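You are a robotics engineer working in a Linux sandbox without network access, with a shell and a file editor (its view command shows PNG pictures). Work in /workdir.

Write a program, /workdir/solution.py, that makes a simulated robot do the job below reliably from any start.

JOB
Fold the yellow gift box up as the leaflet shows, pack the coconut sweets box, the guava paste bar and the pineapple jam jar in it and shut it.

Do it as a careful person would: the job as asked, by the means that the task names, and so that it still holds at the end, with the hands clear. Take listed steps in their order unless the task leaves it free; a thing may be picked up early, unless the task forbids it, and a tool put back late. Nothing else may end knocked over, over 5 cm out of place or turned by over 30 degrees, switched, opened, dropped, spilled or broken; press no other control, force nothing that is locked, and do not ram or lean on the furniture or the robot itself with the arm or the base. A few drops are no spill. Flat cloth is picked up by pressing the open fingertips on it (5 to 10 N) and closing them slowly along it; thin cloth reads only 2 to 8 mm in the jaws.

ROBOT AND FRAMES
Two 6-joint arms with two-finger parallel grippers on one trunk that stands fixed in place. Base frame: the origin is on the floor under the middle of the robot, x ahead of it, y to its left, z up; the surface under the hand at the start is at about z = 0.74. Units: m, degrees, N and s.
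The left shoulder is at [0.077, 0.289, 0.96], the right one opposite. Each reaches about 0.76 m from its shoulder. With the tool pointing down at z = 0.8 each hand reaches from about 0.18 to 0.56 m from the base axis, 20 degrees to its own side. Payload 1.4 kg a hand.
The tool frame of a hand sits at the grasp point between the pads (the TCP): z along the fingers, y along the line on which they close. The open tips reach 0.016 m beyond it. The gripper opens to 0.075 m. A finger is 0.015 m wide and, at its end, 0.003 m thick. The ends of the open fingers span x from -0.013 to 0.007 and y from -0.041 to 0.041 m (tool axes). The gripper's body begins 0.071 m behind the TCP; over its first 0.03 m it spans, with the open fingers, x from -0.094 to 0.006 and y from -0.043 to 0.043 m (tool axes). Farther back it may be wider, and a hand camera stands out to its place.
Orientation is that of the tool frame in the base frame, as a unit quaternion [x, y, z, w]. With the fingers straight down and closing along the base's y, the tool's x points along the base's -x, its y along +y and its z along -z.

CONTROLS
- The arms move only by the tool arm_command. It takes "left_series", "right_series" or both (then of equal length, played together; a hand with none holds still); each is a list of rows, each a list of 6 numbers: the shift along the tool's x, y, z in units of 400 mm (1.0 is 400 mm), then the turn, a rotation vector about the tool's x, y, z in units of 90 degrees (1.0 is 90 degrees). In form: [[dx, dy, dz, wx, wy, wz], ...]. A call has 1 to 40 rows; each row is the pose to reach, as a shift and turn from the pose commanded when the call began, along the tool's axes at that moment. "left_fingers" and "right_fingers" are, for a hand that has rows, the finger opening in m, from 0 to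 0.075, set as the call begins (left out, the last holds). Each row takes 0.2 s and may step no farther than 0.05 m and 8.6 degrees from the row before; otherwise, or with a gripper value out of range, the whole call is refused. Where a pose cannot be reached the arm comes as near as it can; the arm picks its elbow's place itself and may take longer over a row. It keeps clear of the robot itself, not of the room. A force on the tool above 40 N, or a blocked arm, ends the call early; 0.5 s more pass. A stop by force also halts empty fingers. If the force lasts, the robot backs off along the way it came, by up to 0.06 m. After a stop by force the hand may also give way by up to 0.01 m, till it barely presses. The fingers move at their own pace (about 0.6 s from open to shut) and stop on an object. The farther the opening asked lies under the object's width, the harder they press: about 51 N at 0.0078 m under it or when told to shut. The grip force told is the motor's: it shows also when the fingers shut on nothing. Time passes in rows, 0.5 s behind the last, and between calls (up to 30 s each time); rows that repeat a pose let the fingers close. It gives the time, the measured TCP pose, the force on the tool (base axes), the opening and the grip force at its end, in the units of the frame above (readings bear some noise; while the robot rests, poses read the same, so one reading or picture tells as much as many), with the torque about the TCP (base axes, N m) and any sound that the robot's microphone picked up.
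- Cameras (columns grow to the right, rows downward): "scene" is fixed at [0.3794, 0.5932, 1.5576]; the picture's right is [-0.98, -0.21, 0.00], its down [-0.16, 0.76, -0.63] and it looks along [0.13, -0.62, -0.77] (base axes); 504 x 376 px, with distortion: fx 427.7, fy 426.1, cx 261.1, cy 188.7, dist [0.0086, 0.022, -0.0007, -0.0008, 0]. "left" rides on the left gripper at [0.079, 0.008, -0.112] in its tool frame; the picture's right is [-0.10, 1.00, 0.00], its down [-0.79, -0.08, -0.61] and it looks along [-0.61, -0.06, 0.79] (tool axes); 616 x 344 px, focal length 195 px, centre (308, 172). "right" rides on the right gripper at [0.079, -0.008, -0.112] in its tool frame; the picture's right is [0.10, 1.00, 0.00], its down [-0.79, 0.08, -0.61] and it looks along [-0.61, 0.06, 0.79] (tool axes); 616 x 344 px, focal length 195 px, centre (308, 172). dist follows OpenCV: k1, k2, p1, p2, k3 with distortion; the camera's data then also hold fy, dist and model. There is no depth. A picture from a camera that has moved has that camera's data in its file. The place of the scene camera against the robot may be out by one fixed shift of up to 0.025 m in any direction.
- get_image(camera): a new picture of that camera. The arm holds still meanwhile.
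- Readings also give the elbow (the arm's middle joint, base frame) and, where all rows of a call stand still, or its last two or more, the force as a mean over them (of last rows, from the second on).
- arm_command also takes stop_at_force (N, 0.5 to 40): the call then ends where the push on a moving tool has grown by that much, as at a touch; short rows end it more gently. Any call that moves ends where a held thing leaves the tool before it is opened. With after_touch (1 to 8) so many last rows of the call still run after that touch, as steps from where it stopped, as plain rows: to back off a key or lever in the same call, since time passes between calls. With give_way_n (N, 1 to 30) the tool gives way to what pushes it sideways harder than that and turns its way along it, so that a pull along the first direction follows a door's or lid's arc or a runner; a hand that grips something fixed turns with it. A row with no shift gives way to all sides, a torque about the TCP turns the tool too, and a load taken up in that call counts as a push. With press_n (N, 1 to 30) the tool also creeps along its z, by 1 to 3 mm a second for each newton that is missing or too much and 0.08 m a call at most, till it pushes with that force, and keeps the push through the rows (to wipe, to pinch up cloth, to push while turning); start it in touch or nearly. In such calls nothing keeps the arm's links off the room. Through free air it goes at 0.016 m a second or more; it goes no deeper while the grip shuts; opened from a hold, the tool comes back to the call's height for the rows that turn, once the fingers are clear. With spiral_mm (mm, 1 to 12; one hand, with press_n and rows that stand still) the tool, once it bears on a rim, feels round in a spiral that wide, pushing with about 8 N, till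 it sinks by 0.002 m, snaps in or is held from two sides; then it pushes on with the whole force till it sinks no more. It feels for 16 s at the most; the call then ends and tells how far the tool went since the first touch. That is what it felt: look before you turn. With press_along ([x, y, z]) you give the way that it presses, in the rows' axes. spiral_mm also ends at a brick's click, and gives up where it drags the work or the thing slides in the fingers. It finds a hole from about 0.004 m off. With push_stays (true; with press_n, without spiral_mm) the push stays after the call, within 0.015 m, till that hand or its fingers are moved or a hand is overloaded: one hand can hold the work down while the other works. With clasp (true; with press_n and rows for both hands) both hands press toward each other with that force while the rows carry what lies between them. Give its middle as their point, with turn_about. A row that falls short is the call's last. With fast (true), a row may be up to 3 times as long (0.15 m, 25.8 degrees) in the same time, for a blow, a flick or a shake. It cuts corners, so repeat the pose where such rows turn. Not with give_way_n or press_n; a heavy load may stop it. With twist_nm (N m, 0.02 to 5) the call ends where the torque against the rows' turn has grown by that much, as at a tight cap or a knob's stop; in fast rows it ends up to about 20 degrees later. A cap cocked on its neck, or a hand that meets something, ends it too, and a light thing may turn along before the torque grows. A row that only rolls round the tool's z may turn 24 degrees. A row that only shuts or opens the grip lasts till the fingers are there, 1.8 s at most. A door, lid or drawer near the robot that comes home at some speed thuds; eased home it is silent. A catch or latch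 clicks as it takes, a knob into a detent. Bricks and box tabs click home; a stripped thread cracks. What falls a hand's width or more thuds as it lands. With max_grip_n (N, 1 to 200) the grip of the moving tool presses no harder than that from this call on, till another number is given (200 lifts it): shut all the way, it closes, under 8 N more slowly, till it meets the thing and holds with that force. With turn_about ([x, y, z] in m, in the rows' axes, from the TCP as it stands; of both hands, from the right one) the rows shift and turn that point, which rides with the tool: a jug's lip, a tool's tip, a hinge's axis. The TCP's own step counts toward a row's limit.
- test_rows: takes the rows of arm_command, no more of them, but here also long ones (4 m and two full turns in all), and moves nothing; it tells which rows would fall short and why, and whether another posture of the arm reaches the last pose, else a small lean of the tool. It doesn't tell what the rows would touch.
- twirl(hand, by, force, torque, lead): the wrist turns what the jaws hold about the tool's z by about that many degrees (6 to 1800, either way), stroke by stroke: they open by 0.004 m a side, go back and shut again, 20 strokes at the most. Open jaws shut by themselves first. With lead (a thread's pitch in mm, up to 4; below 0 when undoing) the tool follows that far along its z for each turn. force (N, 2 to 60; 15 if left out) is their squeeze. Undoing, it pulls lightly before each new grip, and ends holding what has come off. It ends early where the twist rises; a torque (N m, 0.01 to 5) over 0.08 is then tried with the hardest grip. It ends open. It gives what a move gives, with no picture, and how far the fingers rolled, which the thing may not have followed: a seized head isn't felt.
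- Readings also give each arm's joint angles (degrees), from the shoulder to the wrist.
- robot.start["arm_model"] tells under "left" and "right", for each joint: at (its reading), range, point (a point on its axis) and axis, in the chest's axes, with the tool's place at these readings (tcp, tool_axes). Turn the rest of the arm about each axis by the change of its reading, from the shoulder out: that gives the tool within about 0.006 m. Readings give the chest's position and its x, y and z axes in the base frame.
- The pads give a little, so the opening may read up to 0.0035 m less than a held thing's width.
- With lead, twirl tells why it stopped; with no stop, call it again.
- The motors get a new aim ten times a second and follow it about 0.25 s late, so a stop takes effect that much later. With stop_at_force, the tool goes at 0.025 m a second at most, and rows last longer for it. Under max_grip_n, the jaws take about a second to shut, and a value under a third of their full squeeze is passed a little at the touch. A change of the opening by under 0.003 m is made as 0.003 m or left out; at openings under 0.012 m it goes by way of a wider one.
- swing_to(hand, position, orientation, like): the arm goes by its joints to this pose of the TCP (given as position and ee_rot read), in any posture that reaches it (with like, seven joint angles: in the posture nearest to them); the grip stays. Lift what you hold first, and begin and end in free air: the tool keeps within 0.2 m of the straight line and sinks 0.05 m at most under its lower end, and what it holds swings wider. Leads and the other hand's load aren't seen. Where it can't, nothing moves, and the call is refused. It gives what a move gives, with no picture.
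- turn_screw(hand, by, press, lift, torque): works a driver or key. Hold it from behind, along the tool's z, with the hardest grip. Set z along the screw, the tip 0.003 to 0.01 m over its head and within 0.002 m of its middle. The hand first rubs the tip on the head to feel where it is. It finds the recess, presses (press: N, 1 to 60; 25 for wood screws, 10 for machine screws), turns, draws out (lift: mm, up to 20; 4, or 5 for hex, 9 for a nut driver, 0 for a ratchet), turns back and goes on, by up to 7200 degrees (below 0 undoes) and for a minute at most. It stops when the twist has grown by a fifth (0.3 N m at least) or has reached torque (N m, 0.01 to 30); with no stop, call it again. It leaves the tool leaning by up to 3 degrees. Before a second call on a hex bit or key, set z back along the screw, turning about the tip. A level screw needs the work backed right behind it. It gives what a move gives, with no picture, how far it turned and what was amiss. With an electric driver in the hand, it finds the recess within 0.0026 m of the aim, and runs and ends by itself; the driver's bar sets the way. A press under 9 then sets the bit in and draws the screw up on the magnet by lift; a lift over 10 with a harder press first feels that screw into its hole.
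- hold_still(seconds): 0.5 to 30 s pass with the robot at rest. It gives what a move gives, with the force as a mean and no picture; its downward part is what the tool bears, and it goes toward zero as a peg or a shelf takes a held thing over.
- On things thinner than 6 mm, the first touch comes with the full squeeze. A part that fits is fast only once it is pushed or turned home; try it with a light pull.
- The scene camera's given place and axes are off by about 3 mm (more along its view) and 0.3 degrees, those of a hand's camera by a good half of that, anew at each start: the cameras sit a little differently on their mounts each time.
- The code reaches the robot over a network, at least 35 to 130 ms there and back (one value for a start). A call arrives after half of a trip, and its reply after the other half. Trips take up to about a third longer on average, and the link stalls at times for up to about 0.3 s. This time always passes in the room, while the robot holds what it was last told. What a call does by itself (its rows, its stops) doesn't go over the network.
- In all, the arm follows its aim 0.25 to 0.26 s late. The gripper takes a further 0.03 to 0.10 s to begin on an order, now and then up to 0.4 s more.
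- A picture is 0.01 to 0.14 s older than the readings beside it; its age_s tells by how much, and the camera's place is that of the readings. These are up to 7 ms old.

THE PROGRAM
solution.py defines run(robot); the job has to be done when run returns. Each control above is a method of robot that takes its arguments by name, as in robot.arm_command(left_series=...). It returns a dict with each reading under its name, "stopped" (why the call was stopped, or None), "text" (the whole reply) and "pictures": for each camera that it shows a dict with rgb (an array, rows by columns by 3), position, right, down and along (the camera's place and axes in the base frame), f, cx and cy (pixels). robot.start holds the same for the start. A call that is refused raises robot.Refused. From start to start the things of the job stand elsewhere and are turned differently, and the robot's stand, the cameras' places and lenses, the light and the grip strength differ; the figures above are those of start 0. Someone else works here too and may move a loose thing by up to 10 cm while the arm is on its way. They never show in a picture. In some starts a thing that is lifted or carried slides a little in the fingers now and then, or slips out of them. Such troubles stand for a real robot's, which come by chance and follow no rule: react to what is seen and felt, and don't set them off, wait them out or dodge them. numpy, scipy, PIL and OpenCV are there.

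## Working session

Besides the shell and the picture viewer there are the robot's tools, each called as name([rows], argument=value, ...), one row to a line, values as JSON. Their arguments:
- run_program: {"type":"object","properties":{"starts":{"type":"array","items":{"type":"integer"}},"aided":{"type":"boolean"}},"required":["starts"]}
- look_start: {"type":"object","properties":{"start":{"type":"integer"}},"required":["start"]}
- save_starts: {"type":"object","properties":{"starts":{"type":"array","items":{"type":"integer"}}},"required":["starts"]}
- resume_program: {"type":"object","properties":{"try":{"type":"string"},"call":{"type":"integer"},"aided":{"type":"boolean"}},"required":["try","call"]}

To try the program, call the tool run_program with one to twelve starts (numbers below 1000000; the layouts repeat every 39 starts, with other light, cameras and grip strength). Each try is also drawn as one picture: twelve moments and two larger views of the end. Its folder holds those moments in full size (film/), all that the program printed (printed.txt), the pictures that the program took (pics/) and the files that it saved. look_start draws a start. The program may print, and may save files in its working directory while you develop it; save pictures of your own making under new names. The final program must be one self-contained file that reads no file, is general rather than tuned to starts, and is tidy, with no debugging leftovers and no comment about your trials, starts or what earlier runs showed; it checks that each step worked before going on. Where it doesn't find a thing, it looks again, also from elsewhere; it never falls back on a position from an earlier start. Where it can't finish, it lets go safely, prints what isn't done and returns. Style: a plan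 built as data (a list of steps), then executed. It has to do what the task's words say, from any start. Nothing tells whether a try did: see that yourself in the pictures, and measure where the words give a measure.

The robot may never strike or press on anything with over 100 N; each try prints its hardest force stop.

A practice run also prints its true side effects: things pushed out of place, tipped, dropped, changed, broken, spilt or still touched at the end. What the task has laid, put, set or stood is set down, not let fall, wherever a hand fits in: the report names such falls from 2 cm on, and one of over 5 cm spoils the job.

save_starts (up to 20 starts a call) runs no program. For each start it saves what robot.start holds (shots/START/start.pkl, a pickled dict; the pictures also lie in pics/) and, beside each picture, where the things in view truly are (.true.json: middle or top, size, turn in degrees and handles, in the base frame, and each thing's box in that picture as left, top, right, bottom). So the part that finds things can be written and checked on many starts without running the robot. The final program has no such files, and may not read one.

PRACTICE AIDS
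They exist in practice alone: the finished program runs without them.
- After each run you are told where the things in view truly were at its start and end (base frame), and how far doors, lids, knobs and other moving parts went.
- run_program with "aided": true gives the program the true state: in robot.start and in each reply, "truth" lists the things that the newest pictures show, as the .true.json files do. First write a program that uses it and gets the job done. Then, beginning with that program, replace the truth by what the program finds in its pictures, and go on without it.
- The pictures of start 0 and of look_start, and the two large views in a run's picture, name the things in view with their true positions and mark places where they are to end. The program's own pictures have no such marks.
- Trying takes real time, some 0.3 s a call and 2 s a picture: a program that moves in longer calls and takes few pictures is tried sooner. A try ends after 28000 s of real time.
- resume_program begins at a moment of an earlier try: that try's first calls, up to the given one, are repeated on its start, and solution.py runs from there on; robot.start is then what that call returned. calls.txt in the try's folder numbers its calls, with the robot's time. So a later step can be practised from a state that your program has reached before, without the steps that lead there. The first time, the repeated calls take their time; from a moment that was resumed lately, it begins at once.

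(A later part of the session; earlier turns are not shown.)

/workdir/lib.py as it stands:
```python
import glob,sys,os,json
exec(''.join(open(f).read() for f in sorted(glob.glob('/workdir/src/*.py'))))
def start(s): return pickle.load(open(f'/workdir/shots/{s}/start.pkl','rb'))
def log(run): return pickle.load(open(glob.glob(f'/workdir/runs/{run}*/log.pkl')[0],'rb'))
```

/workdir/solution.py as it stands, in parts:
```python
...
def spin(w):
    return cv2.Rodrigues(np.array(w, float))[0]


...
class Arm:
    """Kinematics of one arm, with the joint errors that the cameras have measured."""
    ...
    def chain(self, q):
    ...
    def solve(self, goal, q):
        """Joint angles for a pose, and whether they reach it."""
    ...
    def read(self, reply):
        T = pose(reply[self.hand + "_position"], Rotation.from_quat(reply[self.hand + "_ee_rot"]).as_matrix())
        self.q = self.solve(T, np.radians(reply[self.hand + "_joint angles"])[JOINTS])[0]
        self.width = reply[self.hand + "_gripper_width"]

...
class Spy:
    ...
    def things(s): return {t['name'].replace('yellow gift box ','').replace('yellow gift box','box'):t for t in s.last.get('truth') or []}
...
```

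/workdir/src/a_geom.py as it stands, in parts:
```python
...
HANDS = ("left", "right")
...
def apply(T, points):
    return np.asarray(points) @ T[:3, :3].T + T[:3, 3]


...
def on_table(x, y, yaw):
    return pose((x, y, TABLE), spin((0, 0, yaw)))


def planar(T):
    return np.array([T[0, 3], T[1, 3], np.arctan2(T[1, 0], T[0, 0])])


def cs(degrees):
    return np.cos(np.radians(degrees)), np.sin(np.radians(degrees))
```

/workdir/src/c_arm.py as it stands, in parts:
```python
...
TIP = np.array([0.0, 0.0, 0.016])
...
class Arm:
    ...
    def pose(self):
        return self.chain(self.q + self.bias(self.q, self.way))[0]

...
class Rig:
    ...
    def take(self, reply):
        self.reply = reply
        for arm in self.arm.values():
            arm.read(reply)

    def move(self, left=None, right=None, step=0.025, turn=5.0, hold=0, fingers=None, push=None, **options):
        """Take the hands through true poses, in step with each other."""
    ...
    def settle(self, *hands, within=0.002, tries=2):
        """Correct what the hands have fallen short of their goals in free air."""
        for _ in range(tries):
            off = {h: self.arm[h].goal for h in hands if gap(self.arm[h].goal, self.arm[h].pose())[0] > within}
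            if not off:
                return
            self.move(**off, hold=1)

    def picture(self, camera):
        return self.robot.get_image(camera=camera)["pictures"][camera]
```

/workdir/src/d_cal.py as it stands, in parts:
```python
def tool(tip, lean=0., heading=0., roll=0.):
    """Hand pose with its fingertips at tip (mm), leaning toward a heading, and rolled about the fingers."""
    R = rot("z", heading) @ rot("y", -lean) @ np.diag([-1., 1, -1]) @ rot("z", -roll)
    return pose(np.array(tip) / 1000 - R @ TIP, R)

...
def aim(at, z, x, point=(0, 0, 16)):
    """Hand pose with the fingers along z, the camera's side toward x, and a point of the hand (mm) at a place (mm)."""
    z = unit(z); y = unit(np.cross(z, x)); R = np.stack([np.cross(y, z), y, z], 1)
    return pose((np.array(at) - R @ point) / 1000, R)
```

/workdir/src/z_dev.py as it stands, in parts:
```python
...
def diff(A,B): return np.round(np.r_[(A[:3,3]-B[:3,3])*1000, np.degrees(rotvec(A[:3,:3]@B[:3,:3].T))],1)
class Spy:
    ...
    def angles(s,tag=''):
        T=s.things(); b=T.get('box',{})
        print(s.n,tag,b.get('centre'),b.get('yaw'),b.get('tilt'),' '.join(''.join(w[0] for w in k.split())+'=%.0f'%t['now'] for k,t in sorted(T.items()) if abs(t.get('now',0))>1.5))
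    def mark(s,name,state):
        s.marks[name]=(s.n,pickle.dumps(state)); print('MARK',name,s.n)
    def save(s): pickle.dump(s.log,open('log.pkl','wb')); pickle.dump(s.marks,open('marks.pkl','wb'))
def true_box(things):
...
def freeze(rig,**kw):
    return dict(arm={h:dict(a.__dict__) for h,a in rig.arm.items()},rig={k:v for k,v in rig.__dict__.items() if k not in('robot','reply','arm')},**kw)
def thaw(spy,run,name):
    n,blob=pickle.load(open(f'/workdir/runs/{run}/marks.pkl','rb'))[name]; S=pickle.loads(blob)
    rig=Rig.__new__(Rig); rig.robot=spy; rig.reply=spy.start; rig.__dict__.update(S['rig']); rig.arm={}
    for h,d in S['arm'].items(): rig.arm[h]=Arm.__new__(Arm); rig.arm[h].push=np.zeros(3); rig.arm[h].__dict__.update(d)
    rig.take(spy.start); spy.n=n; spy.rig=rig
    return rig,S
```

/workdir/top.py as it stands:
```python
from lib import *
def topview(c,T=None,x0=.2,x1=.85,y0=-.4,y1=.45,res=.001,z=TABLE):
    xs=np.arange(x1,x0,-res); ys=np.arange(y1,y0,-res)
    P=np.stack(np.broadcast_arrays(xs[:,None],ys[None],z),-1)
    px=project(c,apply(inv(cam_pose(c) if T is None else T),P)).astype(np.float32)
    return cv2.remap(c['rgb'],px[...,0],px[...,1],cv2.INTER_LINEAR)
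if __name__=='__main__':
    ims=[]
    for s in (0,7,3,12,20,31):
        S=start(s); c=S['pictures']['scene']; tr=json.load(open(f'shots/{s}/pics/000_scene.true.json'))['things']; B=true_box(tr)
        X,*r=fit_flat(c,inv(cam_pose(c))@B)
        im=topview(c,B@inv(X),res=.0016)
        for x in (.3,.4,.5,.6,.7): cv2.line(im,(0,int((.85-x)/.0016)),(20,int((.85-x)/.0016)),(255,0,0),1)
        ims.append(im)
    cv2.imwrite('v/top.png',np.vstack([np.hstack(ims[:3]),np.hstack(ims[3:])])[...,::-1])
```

View /workdir/v/top.png

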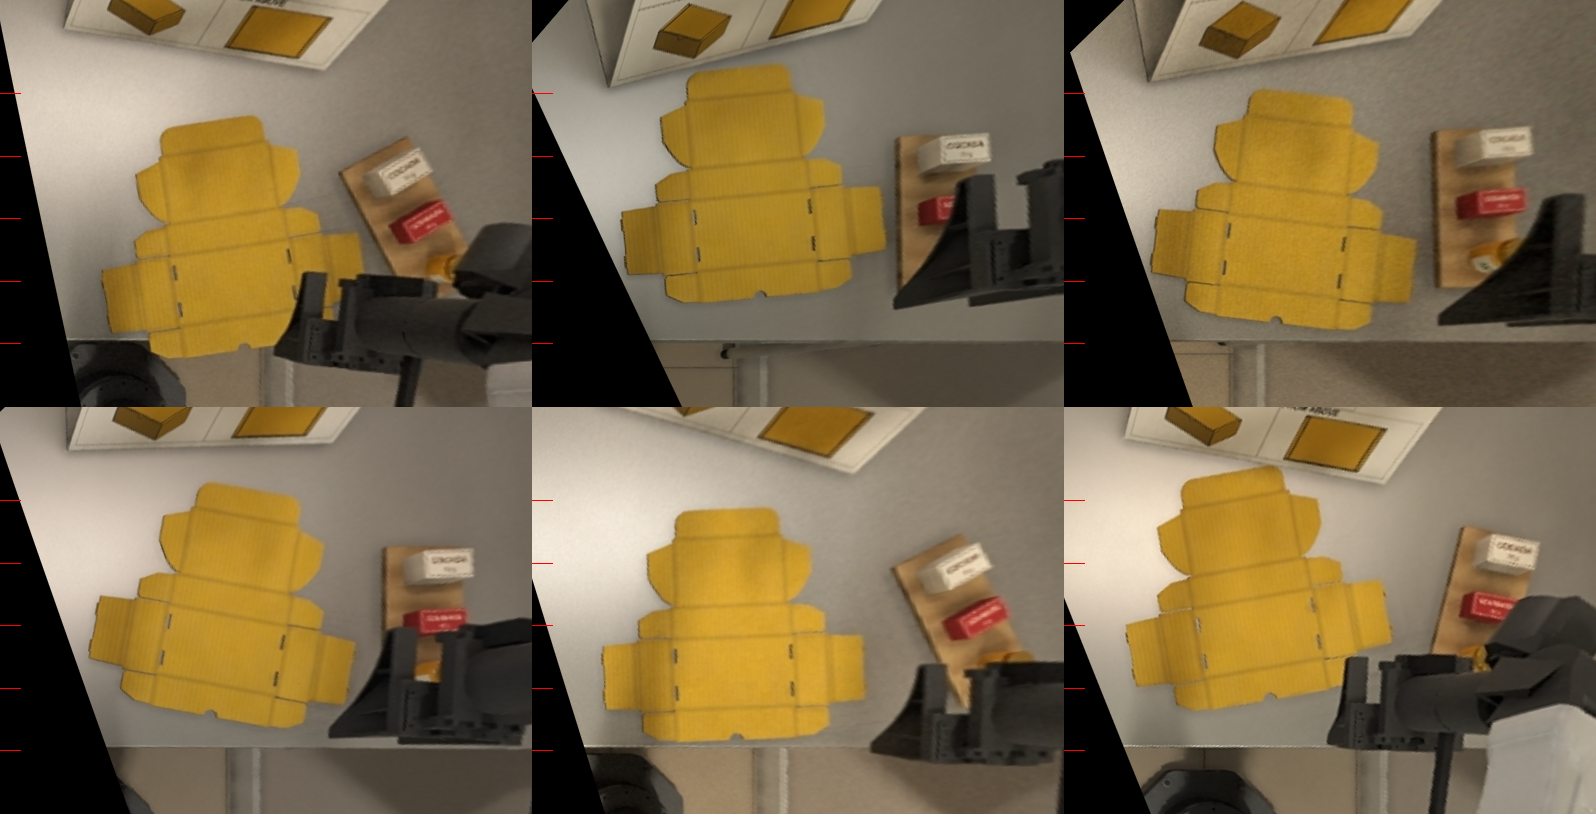

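```bash
cd /workdir && cat > e10.py <<'EOF'
def run(robot):
    spy=Spy(robot); rig,S=thaw(spy,'007_start7','cal'); B=S['B']
    try:
        A=rig.arm['left']
        G=on_table(.365,.08,0)
        D=lambda z: tool((40,0,z),0,0,0)
        rig.move(left=B@D(20),right=B@tool((-50,-200,150),20,60),fingers={'left':.074}); rig.settle('left')
        rig.move(left=B@D(3),step=.006); rig.move(left=[A.goal]*2,push={'left':(0,0,-8)})
        T0=A.pose(); rig.move(left=G@D(3),step=.015,hold=1); T1=A.pose()
        rig.move(left=A.goal,push={'left':(0,0,0)}); rig.move(left=G@D(60)); rig.picture('scene')
        B1=true_box(spy.last['truth']); print('pred',diff(on_table(*planar(T1@inv(T0)@B)),B1),'goal',diff(G,B1)); B=B1
        spy.mark('edge',freeze(rig,B=B))
        w=50; pt=np.array([0,-w/2,16.])
        def tip(h,p=TIP*1000): return (apply(inv(B)@rig.arm[h].pose(),p/1000)*1000).round(1)
        def rep(t=''): print(tip('left',pt),tip('right'),rig.reply['left_wrist_force'],end=' '); spy.angles(t)
        c,s=cs(35); Z=(s,0,-c); X=(0,1,0)
        if aim((0,0,0),Z,X)[2,1]<0: pt[1]*=-1
        P=lambda u,z: B@aim((u,70,z),Z,X,pt)
        H=B@tool((-10,-45,4),45,80)
        rig.move(left=P(-125,20),right=B@tool((-10,-45,20),45,80),fingers={'left':w/1000,'right':.07}); rig.settle(*HANDS); rep()
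        rig.move(right=H,left=P(-115,-12),step=.006); rep()
        rig.move(right=[H]*3,push={'right':(0,0,-9)}); rep()
        rig.move(left=P(-96,-10),step=.005); rep()
        for a in (0,20,40,60,80,95):
            c,s=cs(a); rig.move(left=P(-56.5-38*c,38*s),step=.005); rep(a)
        rig.picture('left')
        for a in (80,60,45,30,15):
            c,s=cs(a); rig.move(left=P(-56.5-38*c,38*s),step=.005); rep(a)
        rig.move(left=P(-140,10),step=.01);rep('free')
        rig.picture('scene');spy.angles('free')
    finally: spy.save()
EOF
./mk e10.py
```

```text
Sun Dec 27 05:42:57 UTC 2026
```

resume_program(try="007_start7", call=13, aided=true)

```text
start 7: the program crashed; ended at 21 s after 0 calls; force stops 0; side effects: none; picture: runs/019_start7/film.png
truly, at the start (base frame, m): yellow gift box middle [0.481, 0.098, 0.741], turned -84.0 degrees; coconut sweets box middle [0.59, -0.188, 0.765], turned -86.0 degrees; yellow gift box inside top [0.485, 0.099, 0.743], turned -84.0 degrees; guava paste bar middle [0.505, -0.188, 0.762], turned -86.0 degrees; pineapple jam jar middle [0.423, -0.189, 0.769], turned -89.0 degrees; yellow gift box front wall middle [0.399, 0.09, 0.741], turned to 0.0 degrees (shut 90.0, open 0.0); yellow gift box left front ear middle [0.389, 0.209, 0.741], turned to -0.0 degrees (shut 90.0, open 0.0); yellow gift box right front ear middle [0.412, -0.029, 0.741], turned to -0.0 degrees (shut 90.0, open 0.0); yellow gift box left outer wall middle [0.469, 0.222, 0.741], turned to -0.0 degrees (shut 90.0, open 0.0); yellow gift box left wall top middle [0.466, 0.25, 0.741], turned to 0.0 degrees (shut 90.0, open 0.0); sweets board middle [0.505, -0.188, 0.745], turned -89.0 degrees; yellow gift box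 left inner wall middle [0.463, 0.278, 0.741], turned to 0.0 degrees (shut 90.0, open 0.0); yellow gift box right inner wall middle [0.498, -0.082, 0.741], turned to 0.0 degrees (shut 90.0, open 0.0); yellow gift box right outer wall middle [0.493, -0.025, 0.741], turned to -0.0 degrees (shut 90.0, open 0.0); yellow gift box right wall top middle [0.496, -0.054, 0.741], turned to 0.0 degrees (shut 90.0, open 0.0); yellow gift box back wall middle [0.563, 0.106, 0.741], turned to -0.0 degrees (shut 90.0, open 0.0)
truly, at the end (base frame, m): yellow gift box middle [0.481, 0.098, 0.741], turned -84.0 degrees; coconut sweets box middle [0.59, -0.188, 0.765], turned -86.0 degrees; yellow gift box inside top [0.485, 0.099, 0.743], turned -84.0 degrees; guava paste bar middle [0.505, -0.188, 0.762], turned -86.0 degrees; pineapple jam jar middle [0.423, -0.189, 0.769], turned -89.0 degrees; yellow gift box left outer wall middle [0.469, 0.222, 0.741], turned to -0.0 degrees (shut 90.0, open 0.0); yellow gift box right front ear middle [0.412, -0.029, 0.741], turned to -0.0 degrees (shut 90.0, open 0.0); yellow gift box right outer wall middle [0.493, -0.025, 0.741], turned to -0.0 degrees (shut 90.0, open 0.0); yellow gift box left wall top middle [0.466, 0.25, 0.741], turned to 0.0 degrees (shut 90.0, open 0.0); yellow gift box right wall top middle [0.496, -0.054, 0.741], turned to 0.0 degrees (shut 90.0, open 0.0); yellow gift box left inner wall middle [0.463, 0.278, 0.741], turned to 0.0 degrees (shut 90.0, open 0.0); yellow gift box right inner wall middle [0.498, -0.082, 0.741], turned to 0.0 degrees (shut 90.0, open 0.0); yellow gift box left front ear middle [0.389, 0.209, 0.741], turned to -0.0 degrees (shut 90.0, open 0.0); yellow gift box left back ear middle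 [0.55, 0.225, 0.741], turned to 0.0 degrees (shut 90.0, open 0.0); yellow gift box right back ear middle [0.573, -0.013, 0.741], turned to 0.0 degrees (shut 90.0, open 0.0); yellow gift box front wall middle [0.399, 0.09, 0.741], turned to 0.0 degrees (shut 90.0, open 0.0)
truly, parts that move: yellow gift box front wall turns from 90 (shut) to 0 (open) degrees: 0 at the start, 0 to 0 on the way, 0 at the end; yellow gift box left front ear turns from 90 (shut) to 0 (open) degrees: -0 at the start, -0 to -0 on the way, -0 at the end; yellow gift box right front ear turns from 90 (shut) to 0 (open) degrees: -0 at the start, -0 to -0 on the way, -0 at the end; yellow gift box left outer wall turns from 90 (shut) to 0 (open) degrees: -0 at the start, -0 to -0 on the way, -0 at the end; yellow gift box left wall top turns from 90 (shut) to 0 (open) degrees: 0 at the start, 0 to 0 on the way, 0 at the end; yellow gift box left inner wall turns from 90 (shut) to 0 (open) degrees: 0 at the start, 0 to 0 on the way, 0 at the end; yellow gift box right inner wall turns from 90 (shut) to 0 (open) degrees: 0 at the start, 0 to 0 on the way, 0 at the end; yellow gift box right outer wall turns from 90 (shut) to 0 (open) degrees: -0 at the start, -0 to -0 on the way, -0 at the end
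Traceback (most recent call last):
  File "solution.py", line 386, in run
    rig.move(left=B@D(20),right=B@tool((-50,-200,150),20,60),fingers={'left':.074}); rig.settle('left')
    ~~~~~~~~^^^^^^^^^^^^^^^^^^^^^^^^^^^^^^^^^^^^^^^^^^^^^^^^^^^^^^^^^^^^^^^^^^^^^^^
  File "solution.py", line 252, in move
    plans[h] = arm.motor_path(p, np.linspace(before, arm.push, len(p) + 1)[1:])
               ~~~~~~~~~~~~~~^^^^^^^^^^^^^^^^^^^^^^^^^^^^^^^^^^^^^^^^^^^^^^^^^^
  File "solution.py", line 217, in motor_path
    raise Trouble(f"the {self.hand} arm can't reach {np.round(goal[:3, 3], 3)} {np.degrees(aim).round()}")
<run_path>.Trouble: the left arm can't reach [0.519 0.103 0.776] [22. 84. 14. 82. 90. 25.]
```

```bash
cd /workdir && cat > dry.py <<'EOF'
"""dry run of solution.py against a kinematic mock: python3 dry.py RUN CALL | START"""
import sys,runpy,copy
from lib import *
class Mock:
    class Refused(Exception): pass
    def __init__(s,st):
        s.start=st; s.base=start(7) if 'arm_model' not in st else st; s.arm={h:Arm(s.base,h) for h in HANDS}; s.r=dict(st); s.r.setdefault('text','')
        for a in s.arm.values(): a.read(st)
        s.cmd={h:a.chain(a.q)[0] for h,a in s.arm.items()}
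    def arm_command(s,**kw):
        for h,a in s.arm.items():
            if h+'_series' in kw:
                for row in kw[h+'_series']:
                    T=s.cmd[h]@pose(np.array(row[:3])*.4,spin(np.array(row[3:])*np.pi/2)); q,ok=a.solve(T,a.q)
                    if ok: a.q=q
                s.cmd[h]=T; T=a.chain(a.q)[0]
                s.r[h+'_position']=T[:3,3].tolist(); s.r[h+'_ee_rot']=Rotation.from_matrix(T[:3,:3]).as_quat().tolist(); s.r[h+'_joint angles']=np.degrees(np.insert(a.q,2,0)).tolist()
            if h+'_fingers' in kw: s.r[h+'_gripper_width']=kw[h+'_fingers']
        s.r['stopped']=None; s.r['text']=''; return dict(s.r)
    def get_image(s,camera): return dict(s.r,pictures={camera:s.base['pictures'][camera]},text='',stopped=None)
if __name__=='__main__':
    st=[e for e in log(sys.argv[1]) if e['n']==int(sys.argv[2])][0]['r']
    os.makedirs('/tmp/dry',exist_ok=True); os.chdir('/tmp/dry')
    import io,contextlib
    with contextlib.redirect_stdout(io.StringIO()): runpy.run_path('/workdir/solution.py')['run'](Mock(st))
    print('dry ok')
EOF
sed -i 's/tool((40,0,z),0,0,0)/tool((20,0,z),15,-25,25)/' e10.py; sed -i 's/tool((20,0,z),15,-25,25)/tool((20,0,z),20,0,0)/' e10.py; ./mk e10.py; python3 dry.py 007 13
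```

```text
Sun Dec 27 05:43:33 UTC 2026
dry ok
```

resume_program(try="007_start7", call=13, aided=true)

```text
start 7: the program ran to its end; ended at 59 s after 29 calls; force stops 0; side effects: sweets box is still touched; picture: runs/020_start7/film.png
truly, at the start (base frame, m): yellow gift box middle [0.481, 0.098, 0.741], turned -84.0 degrees; coconut sweets box middle [0.59, -0.188, 0.765], turned -86.0 degrees; yellow gift box inside top [0.485, 0.099, 0.743], turned -84.0 degrees; guava paste bar middle [0.505, -0.188, 0.762], turned -86.0 degrees; pineapple jam jar middle [0.423, -0.189, 0.769], turned -89.0 degrees; yellow gift box front wall middle [0.399, 0.09, 0.741], turned to 0.0 degrees (shut 90.0, open 0.0); yellow gift box left front ear middle [0.389, 0.209, 0.741], turned to -0.0 degrees (shut 90.0, open 0.0); yellow gift box right front ear middle [0.412, -0.029, 0.741], turned to -0.0 degrees (shut 90.0, open 0.0); yellow gift box left outer wall middle [0.469, 0.222, 0.741], turned to -0.0 degrees (shut 90.0, open 0.0); yellow gift box left wall top middle [0.466, 0.25, 0.741], turned to 0.0 degrees (shut 90.0, open 0.0); sweets board middle [0.505, -0.188, 0.745], turned -89.0 degrees; yellow gift box left inner wall middle [0.463, 0.278, 0.741], turned to 0.0 degrees (shut 90.0, open 0.0); yellow gift box right inner wall middle [0.498, -0.082, 0.741], turned to 0.0 degrees (shut 90.0, open 0.0); yellow gift box right outer wall middle [0.493, -0.025, 0.741], turned to -0.0 degrees (shut 90.0, open 0.0); yellow gift box right wall top middle [0.496, -0.054, 0.741], turned to 0.0 degrees (shut 90.0, open 0.0); yellow gift box back wall middle [0.563, 0.106, 0.741], turned to -0.0 degrees (shut 90.0, open 0.0)
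truly, at the end (base frame, m): yellow gift box middle [0.423, 0.087, 0.741], turned -85.0 degrees; coconut sweets box middle [0.59, -0.188, 0.765], turned -86.0 degrees; yellow gift box inside top [0.427, 0.087, 0.743], turned -85.0 degrees; guava paste bar middle [0.505, -0.188, 0.762], turned -86.0 degrees; pineapple jam jar middle [0.423, -0.189, 0.769], turned -89.0 degrees; yellow gift box right outer wall middle [0.434, -0.037, 0.742], turned to 0.0 degrees (shut 90.0, open 0.0); yellow gift box left front ear middle [0.332, 0.199, 0.742], turned to 0.0 degrees (shut 90.0, open 0.0); yellow gift box front wall middle [0.342, 0.08, 0.741], turned to 0.0 degrees (shut 90.0, open 0.0); yellow gift box right front ear middle [0.354, -0.039, 0.741], turned to 0.0 degrees (shut 90.0, open 0.0); yellow gift box right wall top middle [0.437, -0.065, 0.742], turned to 0.0 degrees (shut 90.0, open 0.0); yellow gift box back wall middle [0.505, 0.094, 0.742], turned to -0.0 degrees (shut 90.0, open 0.0); yellow gift box right back ear middle [0.514, -0.025, 0.742], turned to 0.1 degrees (shut 90.0, open 0.0); yellow gift box right inner wall middle [0.44, -0.094, 0.742], turned to 0.0 degrees (shut 90.0, open 0.0); yellow gift box left outer wall middle [0.412, 0.21, 0.742], turned to 0.1 degrees (shut 90.0, open 0.0); yellow gift box left wall top middle [0.41, 0.239, 0.742], turned to 0.0 degrees (shut 90.0, open 0.0); yellow gift box left inner wall middle [0.407, 0.267, 0.742], turned to 0.0 degrees (shut 90.0, open 0.0)
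truly, parts that move: yellow gift box front wall turns from 90 (shut) to 0 (open) degrees: 0 at the start, 0 to 0.2 on the way, 0 at the end; yellow gift box left front ear turns from 90 (shut) to 0 (open) degrees: -0 at the start, -0 to -0 on the way, 0 at the end; yellow gift box right front ear turns from 90 (shut) to 0 (open) degrees: -0 at the start, -0 to -0 on the way, 0 at the end; yellow gift box left outer wall turns from 90 (shut) to 0 (open) degrees: -0 at the start, -0 to 0.1 on the way, 0.1 at the end; yellow gift box left wall top turns from 90 (shut) to 0 (open) degrees: 0 at the start, 0 to 0 on the way, 0 at the end; yellow gift box left inner wall turns from 90 (shut) to 0 (open) degrees: 0 at the start, 0 to 0 on the way, 0 at the end; yellow gift box right inner wall turns from 90 (shut) to 0 (open) degrees: 0 at the start, 0 to 0 on the way, 0 at the end; yellow gift box right outer wall turns from 90 (shut) to 0 (open) degrees: -0 at the start, -0 to -0 on the way, 0 at the end
pred [-40.2  -6.1   0.    0.    0.   -2.8] goal [-58.   -5.9   0.    0.    0.   -5.2]
MARK edge 22
[-124.3   69.    21.3] [-12.9 -43.9  18.4] [0.7, 1.1, -0.8] 25  [0.423, 0.086, 0.742] -85.0 0 
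[-115.8   71.7  -13.1] [-11.2 -43.    7.8] [-1.1, 0.2, 1.1] 26  [0.423, 0.087, 0.741] -85.0 0 
[-115.1   70.8  -13.1] [-12.2 -44.2   4.9] [-1.8, 1.5, 1.0] 27  [0.423, 0.087, 0.741] -85.0 0 
[-113.5   73.3  -16.8] [-12.  -44.2   4.9] [-6.3, 0.5, 4.0] 28  [0.423, 0.087, 0.741] -85.0 0 
[-113.2   75.3  -11.8] [-11.6 -44.    5.1] [-4.1, -1.9, -3.9] 29 0 [0.423, 0.087, 0.741] -85.0 0 
[-112.5   79.1   -0.2] [-11.5 -44.    5.1] [-3.8, -1.1, -3.9] 30 20 [0.423, 0.087, 0.741] -85.0 0 
[-87.9  67.6  22.2] [-10.9 -44.5   5.2] [-1.0, -0.8, -0.8] 31 40 [0.423, 0.087, 0.741] -85.0 0 
[-75.7  68.5  33.1] [-10.5 -44.5   5.2] [-0.7, -0.1, -0.6] 32 60 [0.423, 0.087, 0.741] -85.0 0 
[-64.7  70.6  34.7] [ -9.9 -44.8   5.2] [-0.7, 0.6, 0.6] 33 80 [0.423, 0.087, 0.741] -85.0 0 
[-54.2  70.8  36.6] [-10.  -44.8   5.2] [-1.2, 0.6, 0.1] 34 95 [0.423, 0.087, 0.741] -85.0 0 
[-64.8  69.9  36.2] [-10.  -44.7   5.2] [1.7, -0.8, -1.2] 36 80 [0.423, 0.087, 0.741] -85.0 0 
[-76.4  71.2  31.6] [-10.  -44.7   5.1] [1.1, -0.6, -0.4] 37 60 [0.423, 0.087, 0.741] -85.0 0 
[-86.8  73.1  23.2] [-10.  -44.5   5.1] [1.3, 0.1, 0.6] 38 45 [0.423, 0.087, 0.741] -85.0 0 
[-93.4  73.   15.7] [-10.  -44.5   5.1] [-0.2, 1.1, 0.8] 39 30 [0.423, 0.087, 0.741] -85.0 0 
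[-97.2  73.7   5.7] [-10.  -44.4   5.1] [0.7, -0.1, 0.5] 40 15 [0.423, 0.087, 0.741] -85.0 0 
[-139.9   70.9    8.6] [-10.  -44.4   5.1] [0.8, -1.1, -1.2] 41 free [0.423, 0.087, 0.741] -85.0 0 
42 free [0.423, 0.087, 0.741] -85.0 0
```

```bash
cd /workdir && cat > e11.py <<'EOF'
def run(robot):
    spy=Spy(robot); rig,S=thaw(spy,'007_start7','cal'); B=S['B']
    try:
        A=rig.arm['left']
        D=lambda x,y,z: tool((480+x,110+y,740+z),15,-20,20)
        def rep(t=''): print((apply(A.pose(),TIP)*1000).round(1),rig.reply['left_wrist_force'],end=' '); spy.angles(t)
        rig.move(left=D(0,0,20),right=B@tool((-50,-200,150),20,60),fingers={'left':.074}); rig.settle('left')
        rig.move(left=D(0,0,3),step=.006); rep()
        x=0
        for N in (3,6,12):
            rig.move(left=[A.goal]*2,push={'left':(0,0,-N)}); rep(N)
            for k in range(2):
                x-=20; rig.move(left=D(x,0,3),step=.01); rep()
        for y in (20,40): rig.move(left=D(x,y,3),step=.01); rep()
        rig.picture('left')
    finally: spy.save()
EOF
./mk e11.py; python3 dry.py 007 13
```

```text
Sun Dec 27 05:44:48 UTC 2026
dry ok
```

resume_program(try="007_start7", call=13, aided=true)

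```text
start 7: the program ran to its end; ended at 40 s after 16 calls; force stops 0; side effects: sweets box is still touched; picture: runs/021_start7/film.png
truly, at the start (base frame, m): yellow gift box middle [0.481, 0.098, 0.741], turned -84.0 degrees; coconut sweets box middle [0.59, -0.188, 0.765], turned -86.0 degrees; yellow gift box inside top [0.485, 0.099, 0.743], turned -84.0 degrees; guava paste bar middle [0.505, -0.188, 0.762], turned -86.0 degrees; pineapple jam jar middle [0.423, -0.189, 0.769], turned -89.0 degrees; yellow gift box front wall middle [0.399, 0.09, 0.741], turned to 0.0 degrees (shut 90.0, open 0.0); yellow gift box left front ear middle [0.389, 0.209, 0.741], turned to -0.0 degrees (shut 90.0, open 0.0); yellow gift box right front ear middle [0.412, -0.029, 0.741], turned to -0.0 degrees (shut 90.0, open 0.0); yellow gift box left outer wall middle [0.469, 0.222, 0.741], turned to -0.0 degrees (shut 90.0, open 0.0); yellow gift box left wall top middle [0.466, 0.25, 0.741], turned to 0.0 degrees (shut 90.0, open 0.0); sweets board middle [0.505, -0.188, 0.745], turned -89.0 degrees; yellow gift box left inner wall middle [0.463, 0.278, 0.741], turned to 0.0 degrees (shut 90.0, open 0.0); yellow gift box right inner wall middle [0.498, -0.082, 0.741], turned to 0.0 degrees (shut 90.0, open 0.0); yellow gift box right outer wall middle [0.493, -0.025, 0.741], turned to -0.0 degrees (shut 90.0, open 0.0); yellow gift box right wall top middle [0.496, -0.054, 0.741], turned to 0.0 degrees (shut 90.0, open 0.0); yellow gift box back wall middle [0.563, 0.106, 0.741], turned to -0.0 degrees (shut 90.0, open 0.0)
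truly, at the end (base frame, m): yellow gift box middle [0.409, 0.114, 0.741], turned -82.0 degrees; coconut sweets box middle [0.59, -0.188, 0.765], turned -86.0 degrees; yellow gift box inside top [0.413, 0.114, 0.743], turned -82.0 degrees; guava paste bar middle [0.505, -0.188, 0.762], turned -86.0 degrees; pineapple jam jar middle [0.423, -0.189, 0.769], turned -89.0 degrees; yellow gift box front wall middle [0.328, 0.102, 0.742], turned to 0.1 degrees (shut 90.0, open 0.0); yellow gift box left outer wall middle [0.391, 0.236, 0.742], turned to 0.1 degrees (shut 90.0, open 0.0); yellow gift box left front ear middle [0.312, 0.22, 0.742], turned to 0.0 degrees (shut 90.0, open 0.0); yellow gift box back wall middle [0.491, 0.126, 0.742], turned to 0.0 degrees (shut 90.0, open 0.0); yellow gift box left wall top middle [0.387, 0.265, 0.742], turned to -0.0 degrees (shut 90.0, open 0.0); yellow gift box left back ear middle [0.472, 0.244, 0.742], turned to 0.0 degrees (shut 90.0, open 0.0); yellow gift box right front ear middle [0.347, -0.016, 0.742], turned to 0.2 degrees (shut 90.0, open 0.0); yellow gift box right outer wall middle [0.428, -0.009, 0.742], turned to 0.1 degrees (shut 90.0, open 0.0); yellow gift box left inner wall middle [0.383, 0.293, 0.742], turned to -0.0 degrees (shut 90.0, open 0.0); yellow gift box right inner wall middle [0.436, -0.065, 0.742], turned to 0.0 degrees (shut 90.0, open 0.0); yellow gift box right wall top middle [0.432, -0.037, 0.742], turned to 0.0 degrees (shut 90.0, open 0.0)
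truly, parts that move: yellow gift box front wall turns from 90 (shut) to 0 (open) degrees: 0 at the start, 0 to 0.1 on the way, 0.1 at the end; yellow gift box left front ear turns from 90 (shut) to 0 (open) degrees: -0 at the start, -0 to -0 on the way, 0 at the end; yellow gift box right front ear turns from 90 (shut) to 0 (open) degrees: -0 at the start, -0 to 0.2 on the way, 0.2 at the end; yellow gift box left outer wall turns from 90 (shut) to 0 (open) degrees: -0 at the start, -0 to 0.1 on the way, 0.1 at the end; yellow gift box left wall top turns from 90 (shut) to 0 (open) degrees: 0 at the start, 0 to 0 on the way, -0 at the end; yellow gift box left inner wall turns from 90 (shut) to 0 (open) degrees: 0 at the start, 0 to 0 on the way, -0 at the end; yellow gift box right inner wall turns from 90 (shut) to 0 (open) degrees: 0 at the start, 0 to 0 on the way, 0 at the end; yellow gift box right outer wall turns from 90 (shut) to 0 (open) degrees: -0 at the start, -0 to 0.2 on the way, 0.1 at the end
[478.9 109.9 746.4] [-1.0, -0.5, 2.0] 17  [0.481, 0.098, 0.741] -84.0 0 
[478.5 110.  745.5] [-0.7, 0.1, 7.5] 18 3 [0.481, 0.098, 0.741] -84.0 0 
[474.9 109.3 747.4] [3.6, -1.6, 2.8] 19  [0.478, 0.098, 0.741] -84.0 0 
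[456.  109.3 747.5] [3.8, -1.3, 3.7] 20  [0.467, 0.098, 0.741] -83.0 0 
[452.2 109.5 747.1] [4.1, -1.5, 5.7] 21 6 [0.465, 0.098, 0.741] -83.0 0 
[439.5 109.5 747.1] [4.0, -1.2, 6.2] 22  [0.456, 0.099, 0.741] -83.0 0 
[416.2 110.1 747.2] [3.5, -0.2, 6.9] 23  [0.44, 0.1, 0.741] -82.0 0 
[413.8 110.8 745. ] [2.8, -0.3, 11.8] 24 12 [0.44, 0.1, 0.741] -82.0 0 
[403.7 111.1 746.3] [5.1, -1.3, 7.9] 25  [0.432, 0.101, 0.741] -81.0 0 
[384.8 111.2 746.2] [4.5, -0.8, 6.7] 26  [0.418, 0.101, 0.741] -81.0 0 
[377.8 118.1 747.8] [2.9, -3.2, 8.7] 27  [0.412, 0.105, 0.741] -81.0 0 
[374.1 131.9 748.6] [2.1, -4.0, 7.6] 28  [0.409, 0.113, 0.741] -82.0 0
```

```bash
cd /workdir
python3 - <<'EOF'
s=open('/workdir/e10.py').read()
a=s.index("        G=on_table"); b=s.index("        spy.mark('edge'")
s=s[:a]+'''        D=lambda x,y,z: tool((x,y,740+z),15,-20,20)
        rig.move(left=D(500,110,20),right=B@tool((-50,-200,150),20,60),fingers={'left':.074}); rig.settle('left')
        rig.move(left=D(500,110,3),step=.006); rig.move(left=[A.goal]*2,push={'left':(0,0,-6)})
        rig.move(left=D(360,100,3),step=.015,hold=1); spy.angles()
        rig.move(left=A.goal,push={'left':(0,0,0)}); rig.move(left=D(430,100,25))
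        rig.move(left=D(430,100,3),step=.006); rig.move(left=[A.goal]*2,push={'left':(0,0,-6)})
        rig.move(left=D(430-1.5*(spy.things()['box']['centre'][0]*1000-365),100,3),step=.015,hold=1); spy.angles()
        rig.move(left=A.goal,push={'left':(0,0,0)}); rig.move(left=D(330,170,60)); rig.picture('scene')
        B=true_box(spy.last['truth']); print(planar(B))
'''+s[b:]
open('/workdir/e10.py','w').write(s)
EOF
./mk e10.py
```

```text
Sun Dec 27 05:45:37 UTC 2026
```

resume_program(try="007_start7", call=13, aided=true)

```text
start 7: the program crashed; ended at 44 s after 15 calls; force stops 0; side effects: none; picture: runs/022_start7/film.png
truly, at the start (base frame, m): yellow gift box middle [0.481, 0.098, 0.741], turned -84.0 degrees; coconut sweets box middle [0.59, -0.188, 0.765], turned -86.0 degrees; yellow gift box inside top [0.485, 0.099, 0.743], turned -84.0 degrees; guava paste bar middle [0.505, -0.188, 0.762], turned -86.0 degrees; pineapple jam jar middle [0.423, -0.189, 0.769], turned -89.0 degrees; yellow gift box front wall middle [0.399, 0.09, 0.741], turned to 0.0 degrees (shut 90.0, open 0.0); yellow gift box left front ear middle [0.389, 0.209, 0.741], turned to -0.0 degrees (shut 90.0, open 0.0); yellow gift box right front ear middle [0.412, -0.029, 0.741], turned to -0.0 degrees (shut 90.0, open 0.0); yellow gift box left outer wall middle [0.469, 0.222, 0.741], turned to -0.0 degrees (shut 90.0, open 0.0); yellow gift box left wall top middle [0.466, 0.25, 0.741], turned to 0.0 degrees (shut 90.0, open 0.0); sweets board middle [0.505, -0.188, 0.745], turned -89.0 degrees; yellow gift box left inner wall middle [0.463, 0.278, 0.741], turned to 0.0 degrees (shut 90.0, open 0.0); yellow gift box right inner wall middle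 [0.498, -0.082, 0.741], turned to 0.0 degrees (shut 90.0, open 0.0); yellow gift box right outer wall middle [0.493, -0.025, 0.741], turned to -0.0 degrees (shut 90.0, open 0.0); yellow gift box right wall top middle [0.496, -0.054, 0.741], turned to 0.0 degrees (shut 90.0, open 0.0); yellow gift box back wall middle [0.563, 0.106, 0.741], turned to -0.0 degrees (shut 90.0, open 0.0)
truly, at the end (base frame, m): yellow gift box middle [0.374, 0.096, 0.742], turned -77.0 degrees; coconut sweets box middle [0.59, -0.188, 0.765], turned -86.0 degrees; yellow gift box inside top [0.378, 0.097, 0.743], turned -77.0 degrees; guava paste bar middle [0.505, -0.188, 0.762], turned -86.0 degrees; pineapple jam jar middle [0.423, -0.189, 0.769], turned -89.0 degrees; yellow gift box left front ear middle [0.268, 0.194, 0.742], turned to 0.0 degrees (shut 90.0, open 0.0); yellow gift box right outer wall middle [0.403, -0.024, 0.742], turned to 0.1 degrees (shut 90.0, open 0.0); yellow gift box front wall middle [0.295, 0.078, 0.742], turned to 0.2 degrees (shut 90.0, open 0.0); yellow gift box right front ear middle [0.324, -0.039, 0.742], turned to -0.0 degrees (shut 90.0, open 0.0); yellow gift box right wall top middle [0.41, -0.052, 0.742], turned to -0.0 degrees (shut 90.0, open 0.0); yellow gift box right back ear middle [0.481, -0.001, 0.742], turned to 0.0 degrees (shut 90.0, open 0.0); yellow gift box back wall middle [0.454, 0.115, 0.742], turned to 0.1 degrees (shut 90.0, open 0.0); yellow gift box right inner wall middle [0.416, -0.08, 0.742], turned to -0.0 degrees (shut 90.0, open 0.0); yellow gift box left outer wall middle [0.346, 0.217, 0.742], turned to 0.0 degrees (shut 90.0, open 0.0); yellow gift box left wall top middle [0.339, 0.245, 0.742], turned to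 0.0 degrees (shut 90.0, open 0.0); yellow gift box left inner wall middle [0.333, 0.273, 0.742], turned to 0.0 degrees (shut 90.0, open 0.0)
truly, parts that move: yellow gift box front wall turns from 90 (shut) to 0 (open) degrees: 0 at the start, 0 to 0.2 on the way, 0.2 at the end; yellow gift box left front ear turns from 90 (shut) to 0 (open) degrees: -0 at the start, -0 to -0 on the way, 0 at the end; yellow gift box right front ear turns from 90 (shut) to 0 (open) degrees: -0 at the start, -0 to -0 on the way, -0 at the end; yellow gift box left outer wall turns from 90 (shut) to 0 (open) degrees: -0 at the start, -0 to -0 on the way, 0 at the end; yellow gift box left wall top turns from 90 (shut) to 0 (open) degrees: 0 at the start, 0 to 0 on the way, 0 at the end; yellow gift box left inner wall turns from 90 (shut) to 0 (open) degrees: 0 at the start, 0 to 0 on the way, 0 at the end; yellow gift box right inner wall turns from 90 (shut) to 0 (open) degrees: 0 at the start, 0 to 0 on the way, -0 at the end; yellow gift box right outer wall turns from 90 (shut) to 0 (open) degrees: -0 at the start, -0 to 0.1 on the way, 0.1 at the end
19  [0.399, 0.096, 0.741] -78.0 0 
24  [0.379, 0.095, 0.741] -77.0 0 
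[0.3744 0.0965 0.2339]
MARK edge 27
  ! 28 None [" as far as the arm can: row 17 (row 17: the arm would meet the robot's body; short by 0.003 m and 3.0 degrees)"]
Traceback (most recent call last):
  File "solution.py", line 401, in run
    rig.move(left=P(-125,20),right=B@tool((-10,-45,20),45,80),fingers={'left':w/1000,'right':.07}); rig.settle(*HANDS); rep()
    ~~~~~~~~^^^^^^^^^^^^^^^^^^^^^^^^^^^^^^^^^^^^^^^^^^^^^^^^^^^^^^^^^^^^^^^^^^^^^^^^^^^^^^^^^^^^^^
  File "solution.py", line 272, in move
    self.take(self.robot.arm_command(**call, **options))
              ~~~~~~~~~~~~~~~~~~~~~~^^^^^^^^^^^^^^^^^^^
  File "solution.py", line 351, in call
    if 'out of reach' in r['text'] and name!='test_rows': raise RuntimeError('reach')
                                                          ^^^^^^^^^^^^^^^^^^^^^^^^^^^
RuntimeError: reach
```

```bash
cd /workdir && cat > e12.py <<'EOF'
def run(robot):
    spy=Spy(robot); rig,S=thaw(spy,'022_start7','edge'); B=S['B']
    try:
        w=50; pt=np.array([0,-w/2,16.])
        def tip(h,p=TIP*1000): return (apply(inv(B)@rig.arm[h].pose(),p/1000)*1000).round(1)
        def rep(t=''): print(tip('left',pt),tip('right'),rig.reply['left_wrist_force'],end=' '); spy.angles(t)
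        def P(u,z,t=20):
            c,s=cs(t); c2,s2=cs(25); Z=np.array([s*c2,-s2,-c*c2]); Y=np.array([c,0,s])
            return B@aim((u,70,z),Z,np.cross(Y,Z),pt)
        H=B@tool((-10,-45,4),45,70)
        print(P(0,0)[:3,:3])
        rig.move(left=P(-125,30),right=B@tool((-10,-45,20),45,70),fingers={'left':w/1000,'right':.07}); rig.settle(*HANDS); rep()
        rig.move(right=H,left=P(-115,-12),step=.006); rep()
        rig.move(right=[H]*3,push={'right':(0,0,-9)}); rep()
        rig.move(left=P(-100,-10),step=.005); rep()
        for a in (0,20,40,60,80,95):
            c,s=cs(a); rig.move(left=P(-56.5-38*c,38*s),step=.005); rep(a)
        rig.picture('left')
        for a in (80,60,45,30,15):
            c,s=cs(a); rig.move(left=P(-56.5-38*c,38*s),step=.005); rep(a)
        rig.move(left=P(-125,10),step=.01);rep('free')
        rig.picture('scene');spy.angles('free')
    finally: spy.save()
EOF
./mk e12.py; python3 dry.py 022 27
```

```text
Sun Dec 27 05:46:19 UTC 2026Traceback (most recent call last):
  File "/workdir/dry.py", line 25, in <module>
    with contextlib.redirect_stdout(io.StringIO()): runpy.run_path('/workdir/solution.py')['run'](Mock(st))
                                                                                                  ~~~~^^^^
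  File "/workdir/dry.py", line 8, in __init__
    for a in s.arm.values(): a.read(st)
                             ~~~~~~^^^^
  File "<string>", line 189, in read
KeyError: 'left_position'
```

```bash
cd /workdir && python3 -c "
from lib import *
for e in log('022')[-4:]: print(e['n'],e['name'],list(e['r'].keys()), [list(c.keys()) for c in e['r'].get('pictures',{}).values()])
"; tail -4 runs/022_start7/calls.txt | cut -c1-200
```

```text
25 arm_command ['stopped', 't', 'left_position', 'left_ee_rot', 'left_wrist_force', 'left_ft_torque', 'left_gripper_width', 'left_grip_force', 'left_joint angles', 'left_elbow', 'right_position', 'right_ee_rot', 'right_wrist_force', 'right_ft_torque', 'right_gripper_width', 'right_grip_force', 'right_joint angles', 'right_elbow', "left joints allow a turn about the tool's z of", 'chest position', 'chest axes', 'truth', 'pictures'] []
26 arm_command ['stopped', 't', 'left_position', 'left_ee_rot', 'left_wrist_force', 'left_ft_torque', 'left_gripper_width', 'left_grip_force', 'left_joint angles', 'left_elbow', 'right_position', 'right_ee_rot', 'right_wrist_force', 'right_ft_torque', 'right_gripper_width', 'right_grip_force', 'right_joint angles', 'right_elbow', "left joints allow a turn about the tool's z of", 'chest position', 'chest axes', 'truth', 'pictures'] []
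27 get_image ['stopped', 'taken', 'truth', 'pictures'] [['position', 'right', 'down', 'along', 'f', 'cx', 'cy', 'fy', 'dist', 'model', 'age_s', 'rgb']]
28 arm_command ['stopped', 't', 'left_position', 'left_ee_rot', 'left_wrist_force', 'left_ft_torque', 'left_gripper_width', 'left_grip_force', 'left_joint angles', 'left_elbow', 'left hand out of reach, approached as far as the arm can', 'right_position', 'right_ee_rot', 'right_wrist_force', 'right_ft_torque', 'right_gripper_width', 'right_grip_force', 'right_joint angles', 'right_elbow', "left joints allow a turn about the tool's z of", "right joints allow a turn about the tool's z of", 'chest position', 'chest axes', 'truth', 'pictures'] []
25 38.0 s arm_command
26 39.6 s arm_command
27 39.7 s get_image
28 43.8 s arm_command
```

```bash
cd /workdir && python3 - <<'EOF'
p='/workdir/src/z_dev.py'; s=open(p).read()
s=s.replace("    rig.take(spy.start); spy.n=n","    if 'left_position' in spy.start: rig.take(spy.start)\n    spy.n=n")
open(p,'w').write(s)
p='/workdir/dry.py'; s=open(p).read()
s=s.replace("st=[e for e in log(sys.argv[1]) if e['n']==int(sys.argv[2])][0]['r']","st=[e for e in log(sys.argv[1]) if e['n']<=int(sys.argv[2]) and 'left_position' in e['r']][-1]['r']")
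open(p,'w').write(s)
EOF
./mk e12.py; python3 dry.py 022 27
```

```text
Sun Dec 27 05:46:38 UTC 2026
dry ok
```

resume_program(try="022_start7", call=27, aided=true)

```text
start 7: the program ran to its end; ended at 66 s after 20 calls; force stops 0; side effects: sweets box is still touched; picture: runs/023_start7/film.png
truly, at the start (base frame, m): yellow gift box middle [0.481, 0.098, 0.741], turned -84.0 degrees; coconut sweets box middle [0.59, -0.188, 0.765], turned -86.0 degrees; yellow gift box inside top [0.485, 0.099, 0.743], turned -84.0 degrees; guava paste bar middle [0.505, -0.188, 0.762], turned -86.0 degrees; pineapple jam jar middle [0.423, -0.189, 0.769], turned -89.0 degrees; yellow gift box front wall middle [0.399, 0.09, 0.741], turned to 0.0 degrees (shut 90.0, open 0.0); yellow gift box left front ear middle [0.389, 0.209, 0.741], turned to -0.0 degrees (shut 90.0, open 0.0); yellow gift box right front ear middle [0.412, -0.029, 0.741], turned to -0.0 degrees (shut 90.0, open 0.0); yellow gift box left outer wall middle [0.469, 0.222, 0.741], turned to -0.0 degrees (shut 90.0, open 0.0); yellow gift box left wall top middle [0.466, 0.25, 0.741], turned to 0.0 degrees (shut 90.0, open 0.0); sweets board middle [0.505, -0.188, 0.745], turned -89.0 degrees; yellow gift box left inner wall middle [0.463, 0.278, 0.741], turned to 0.0 degrees (shut 90.0, open 0.0); yellow gift box right inner wall middle [0.498, -0.082, 0.741], turned to 0.0 degrees (shut 90.0, open 0.0); yellow gift box right outer wall middle [0.493, -0.025, 0.741], turned to -0.0 degrees (shut 90.0, open 0.0); yellow gift box right wall top middle [0.496, -0.054, 0.741], turned to 0.0 degrees (shut 90.0, open 0.0); yellow gift box back wall middle [0.563, 0.106, 0.741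], turned to -0.0 degrees (shut 90.0, open 0.0)
truly, at the end (base frame, m): yellow gift box middle [0.38, 0.094, 0.741], turned -79.0 degrees; coconut sweets box middle [0.59, -0.188, 0.765], turned -86.0 degrees; yellow gift box inside top [0.384, 0.095, 0.743], turned -79.0 degrees; guava paste bar middle [0.505, -0.188, 0.762], turned -86.0 degrees; pineapple jam jar middle [0.423, -0.189, 0.769], turned -89.0 degrees; yellow gift box left front ear middle [0.279, 0.197, 0.741], turned to 0.0 degrees (shut 90.0, open 0.0); yellow gift box right outer wall middle [0.403, -0.028, 0.742], turned to 0.1 degrees (shut 90.0, open 0.0); yellow gift box front wall middle [0.3, 0.079, 0.741], turned to -0.0 degrees (shut 90.0, open 0.0); yellow gift box right front ear middle [0.323, -0.038, 0.742], turned to 0.2 degrees (shut 90.0, open 0.0); yellow gift box back wall middle [0.461, 0.109, 0.742], turned to -0.0 degrees (shut 90.0, open 0.0); yellow gift box right wall top middle [0.408, -0.056, 0.742], turned to -0.0 degrees (shut 90.0, open 0.0); yellow gift box right back ear middle [0.482, -0.009, 0.742], turned to 0.0 degrees (shut 90.0, open 0.0); yellow gift box left outer wall middle [0.358, 0.216, 0.742], turned to 0.3 degrees (shut 90.0, open 0.0); yellow gift box right inner wall middle [0.414, -0.084, 0.742], turned to -0.0 degrees (shut 90.0, open 0.0); yellow gift box left wall top middle [0.352, 0.244, 0.742], turned to 0.0 degrees (shut 90.0, open 0.0); yellow gift box left inner wall middle [0.347, 0.272, 0.742], turned to 0.0 degrees (shut 90.0, open 0.0)
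truly, parts that move: yellow gift box front wall turns from 90 (shut) to 0 (open) degrees: 0 at the start, -1.2 to 2.7 on the way, -0 at the end; yellow gift box left front ear turns from 90 (shut) to 0 (open) degrees: -0 at the start, -0 to -0 on the way, 0 at the end; yellow gift box right front ear turns from 90 (shut) to 0 (open) degrees: -0 at the start, -0 to 0.2 on the way, 0.2 at the end; yellow gift box left outer wall turns from 90 (shut) to 0 (open) degrees: -0 at the start, -0 to 0.4 on the way, 0.3 at the end; yellow gift box left wall top turns from 90 (shut) to 0 (open) degrees: 0 at the start, 0 to 0 on the way, 0 at the end; yellow gift box left inner wall turns from 90 (shut) to 0 (open) degrees: 0 at the start, 0 to 0 on the way, 0 at the end; yellow gift box right inner wall turns from 90 (shut) to 0 (open) degrees: 0 at the start, 0 to 0 on the way, -0 at the end; yellow gift box right outer wall turns from 90 (shut) to 0 (open) degrees: -0 at the start, -0 to 0.1 on the way, 0.1 at the end
[[-0.0695  0.9141  0.3995]
 [ 0.9151  0.2178 -0.3392]
 [-0.3971  0.342  -0.8517]]
[-125.8   69.6   30.5] [-12.2 -46.   18.3] [1.5, -0.5, -0.3] 30  [0.374, 0.096, 0.742] -77.0 0 
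[-119.7   77.   -13.3] [-10.6 -43.3   8.5] [-9.8, 2.0, 18.6] 31  [0.375, 0.097, 0.742] -77.0 0 
[-115.9   75.5  -13.3] [ -6.7 -40.    6.1] [-6.8, 1.7, 12.2] 32  [0.378, 0.095, 0.742] -78.0 0 
[-100.6   70.3  -11.9] [ -6.4 -39.8   6.1] [-0.9, 0.9, 0.4] 33  [0.379, 0.094, 0.741] -79.0 0 
[-100.5   71.1   -1.9] [ -6.3 -39.7   6.1] [-1.6, -0.5, -2.4] 34 0 [0.379, 0.094, 0.741] -79.0 0 fw=3
[-97.3  72.4  10.8] [ -6.3 -39.6   6.1] [-0.4, 0.2, -1.2] 35 20 [0.38, 0.094, 0.741] -79.0 0 
[-83.5  66.6  27. ] [ -6.4 -39.6   6.1] [-1.1, -0.4, -1.7] 36 40 [0.38, 0.094, 0.741] -79.0 0 
[-73.9  67.5  34.9] [ -6.3 -39.6   6.1] [-0.7, -0.4, -1.1] 37 60 [0.38, 0.094, 0.741] -79.0 0 
[-64.3  70.1  34.4] [ -6.3 -39.5   6.1] [-1.3, 1.2, 0.6] 38 80 [0.38, 0.094, 0.741] -79.0 0 
[-54.2  69.9  35.2] [ -6.3 -39.5   6.1] [-0.9, 0.4, -1.2] 39 95 [0.38, 0.094, 0.741] -79.0 0 
[-64.6  71.   36.6] [ -6.3 -39.4   6.1] [1.5, 0.2, 0.5] 41 80 [0.38, 0.094, 0.741] -79.0 0 
[-76.   71.4  32.4] [ -6.3 -39.4   6.1] [2.0, -1.2, -0.9] 42 60 [0.38, 0.094, 0.741] -79.0 0 
[-86.8  73.8  23.5] [ -6.2 -39.3   6.1] [-0.1, 1.2, 0.4] 43 45 [0.38, 0.094, 0.741] -79.0 0 
[-93.5  74.   15.6] [ -6.2 -39.3   6.1] [0.2, 0.2, 0.4] 44 30 [0.38, 0.094, 0.741] -79.0 0 
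[-97.5  75.6   6.7] [ -6.1 -39.3   6.1] [-1.0, 0.8, 3.1] 45 15 [0.38, 0.094, 0.741] -79.0 0 
[-125.7   70.1    9.8] [ -6.1 -39.2   6.1] [0.8, -1.4, -1.3] 46 free [0.38, 0.094, 0.741] -79.0 0 
47 free [0.38, 0.094, 0.741] -79.0 0
```

```bash
cd /workdir && sed -i 's/w=50; pt/w=74; pt/; s/def P(u,z,t=20)/def P(u,z,t=27)/; s/P(-115,-12)/P(-112,-14)/; s/P(-100,-10)/P(-93,-14)/; s/c2,s2=cs(25)/c2,s2=cs(30)/; s/56.5-38\*c,38\*s/56.5-33*c,33*s/g' e12.py && ./mk e12.py; python3 dry.py 022 27
```

```text
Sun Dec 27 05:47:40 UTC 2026
dry ok
```

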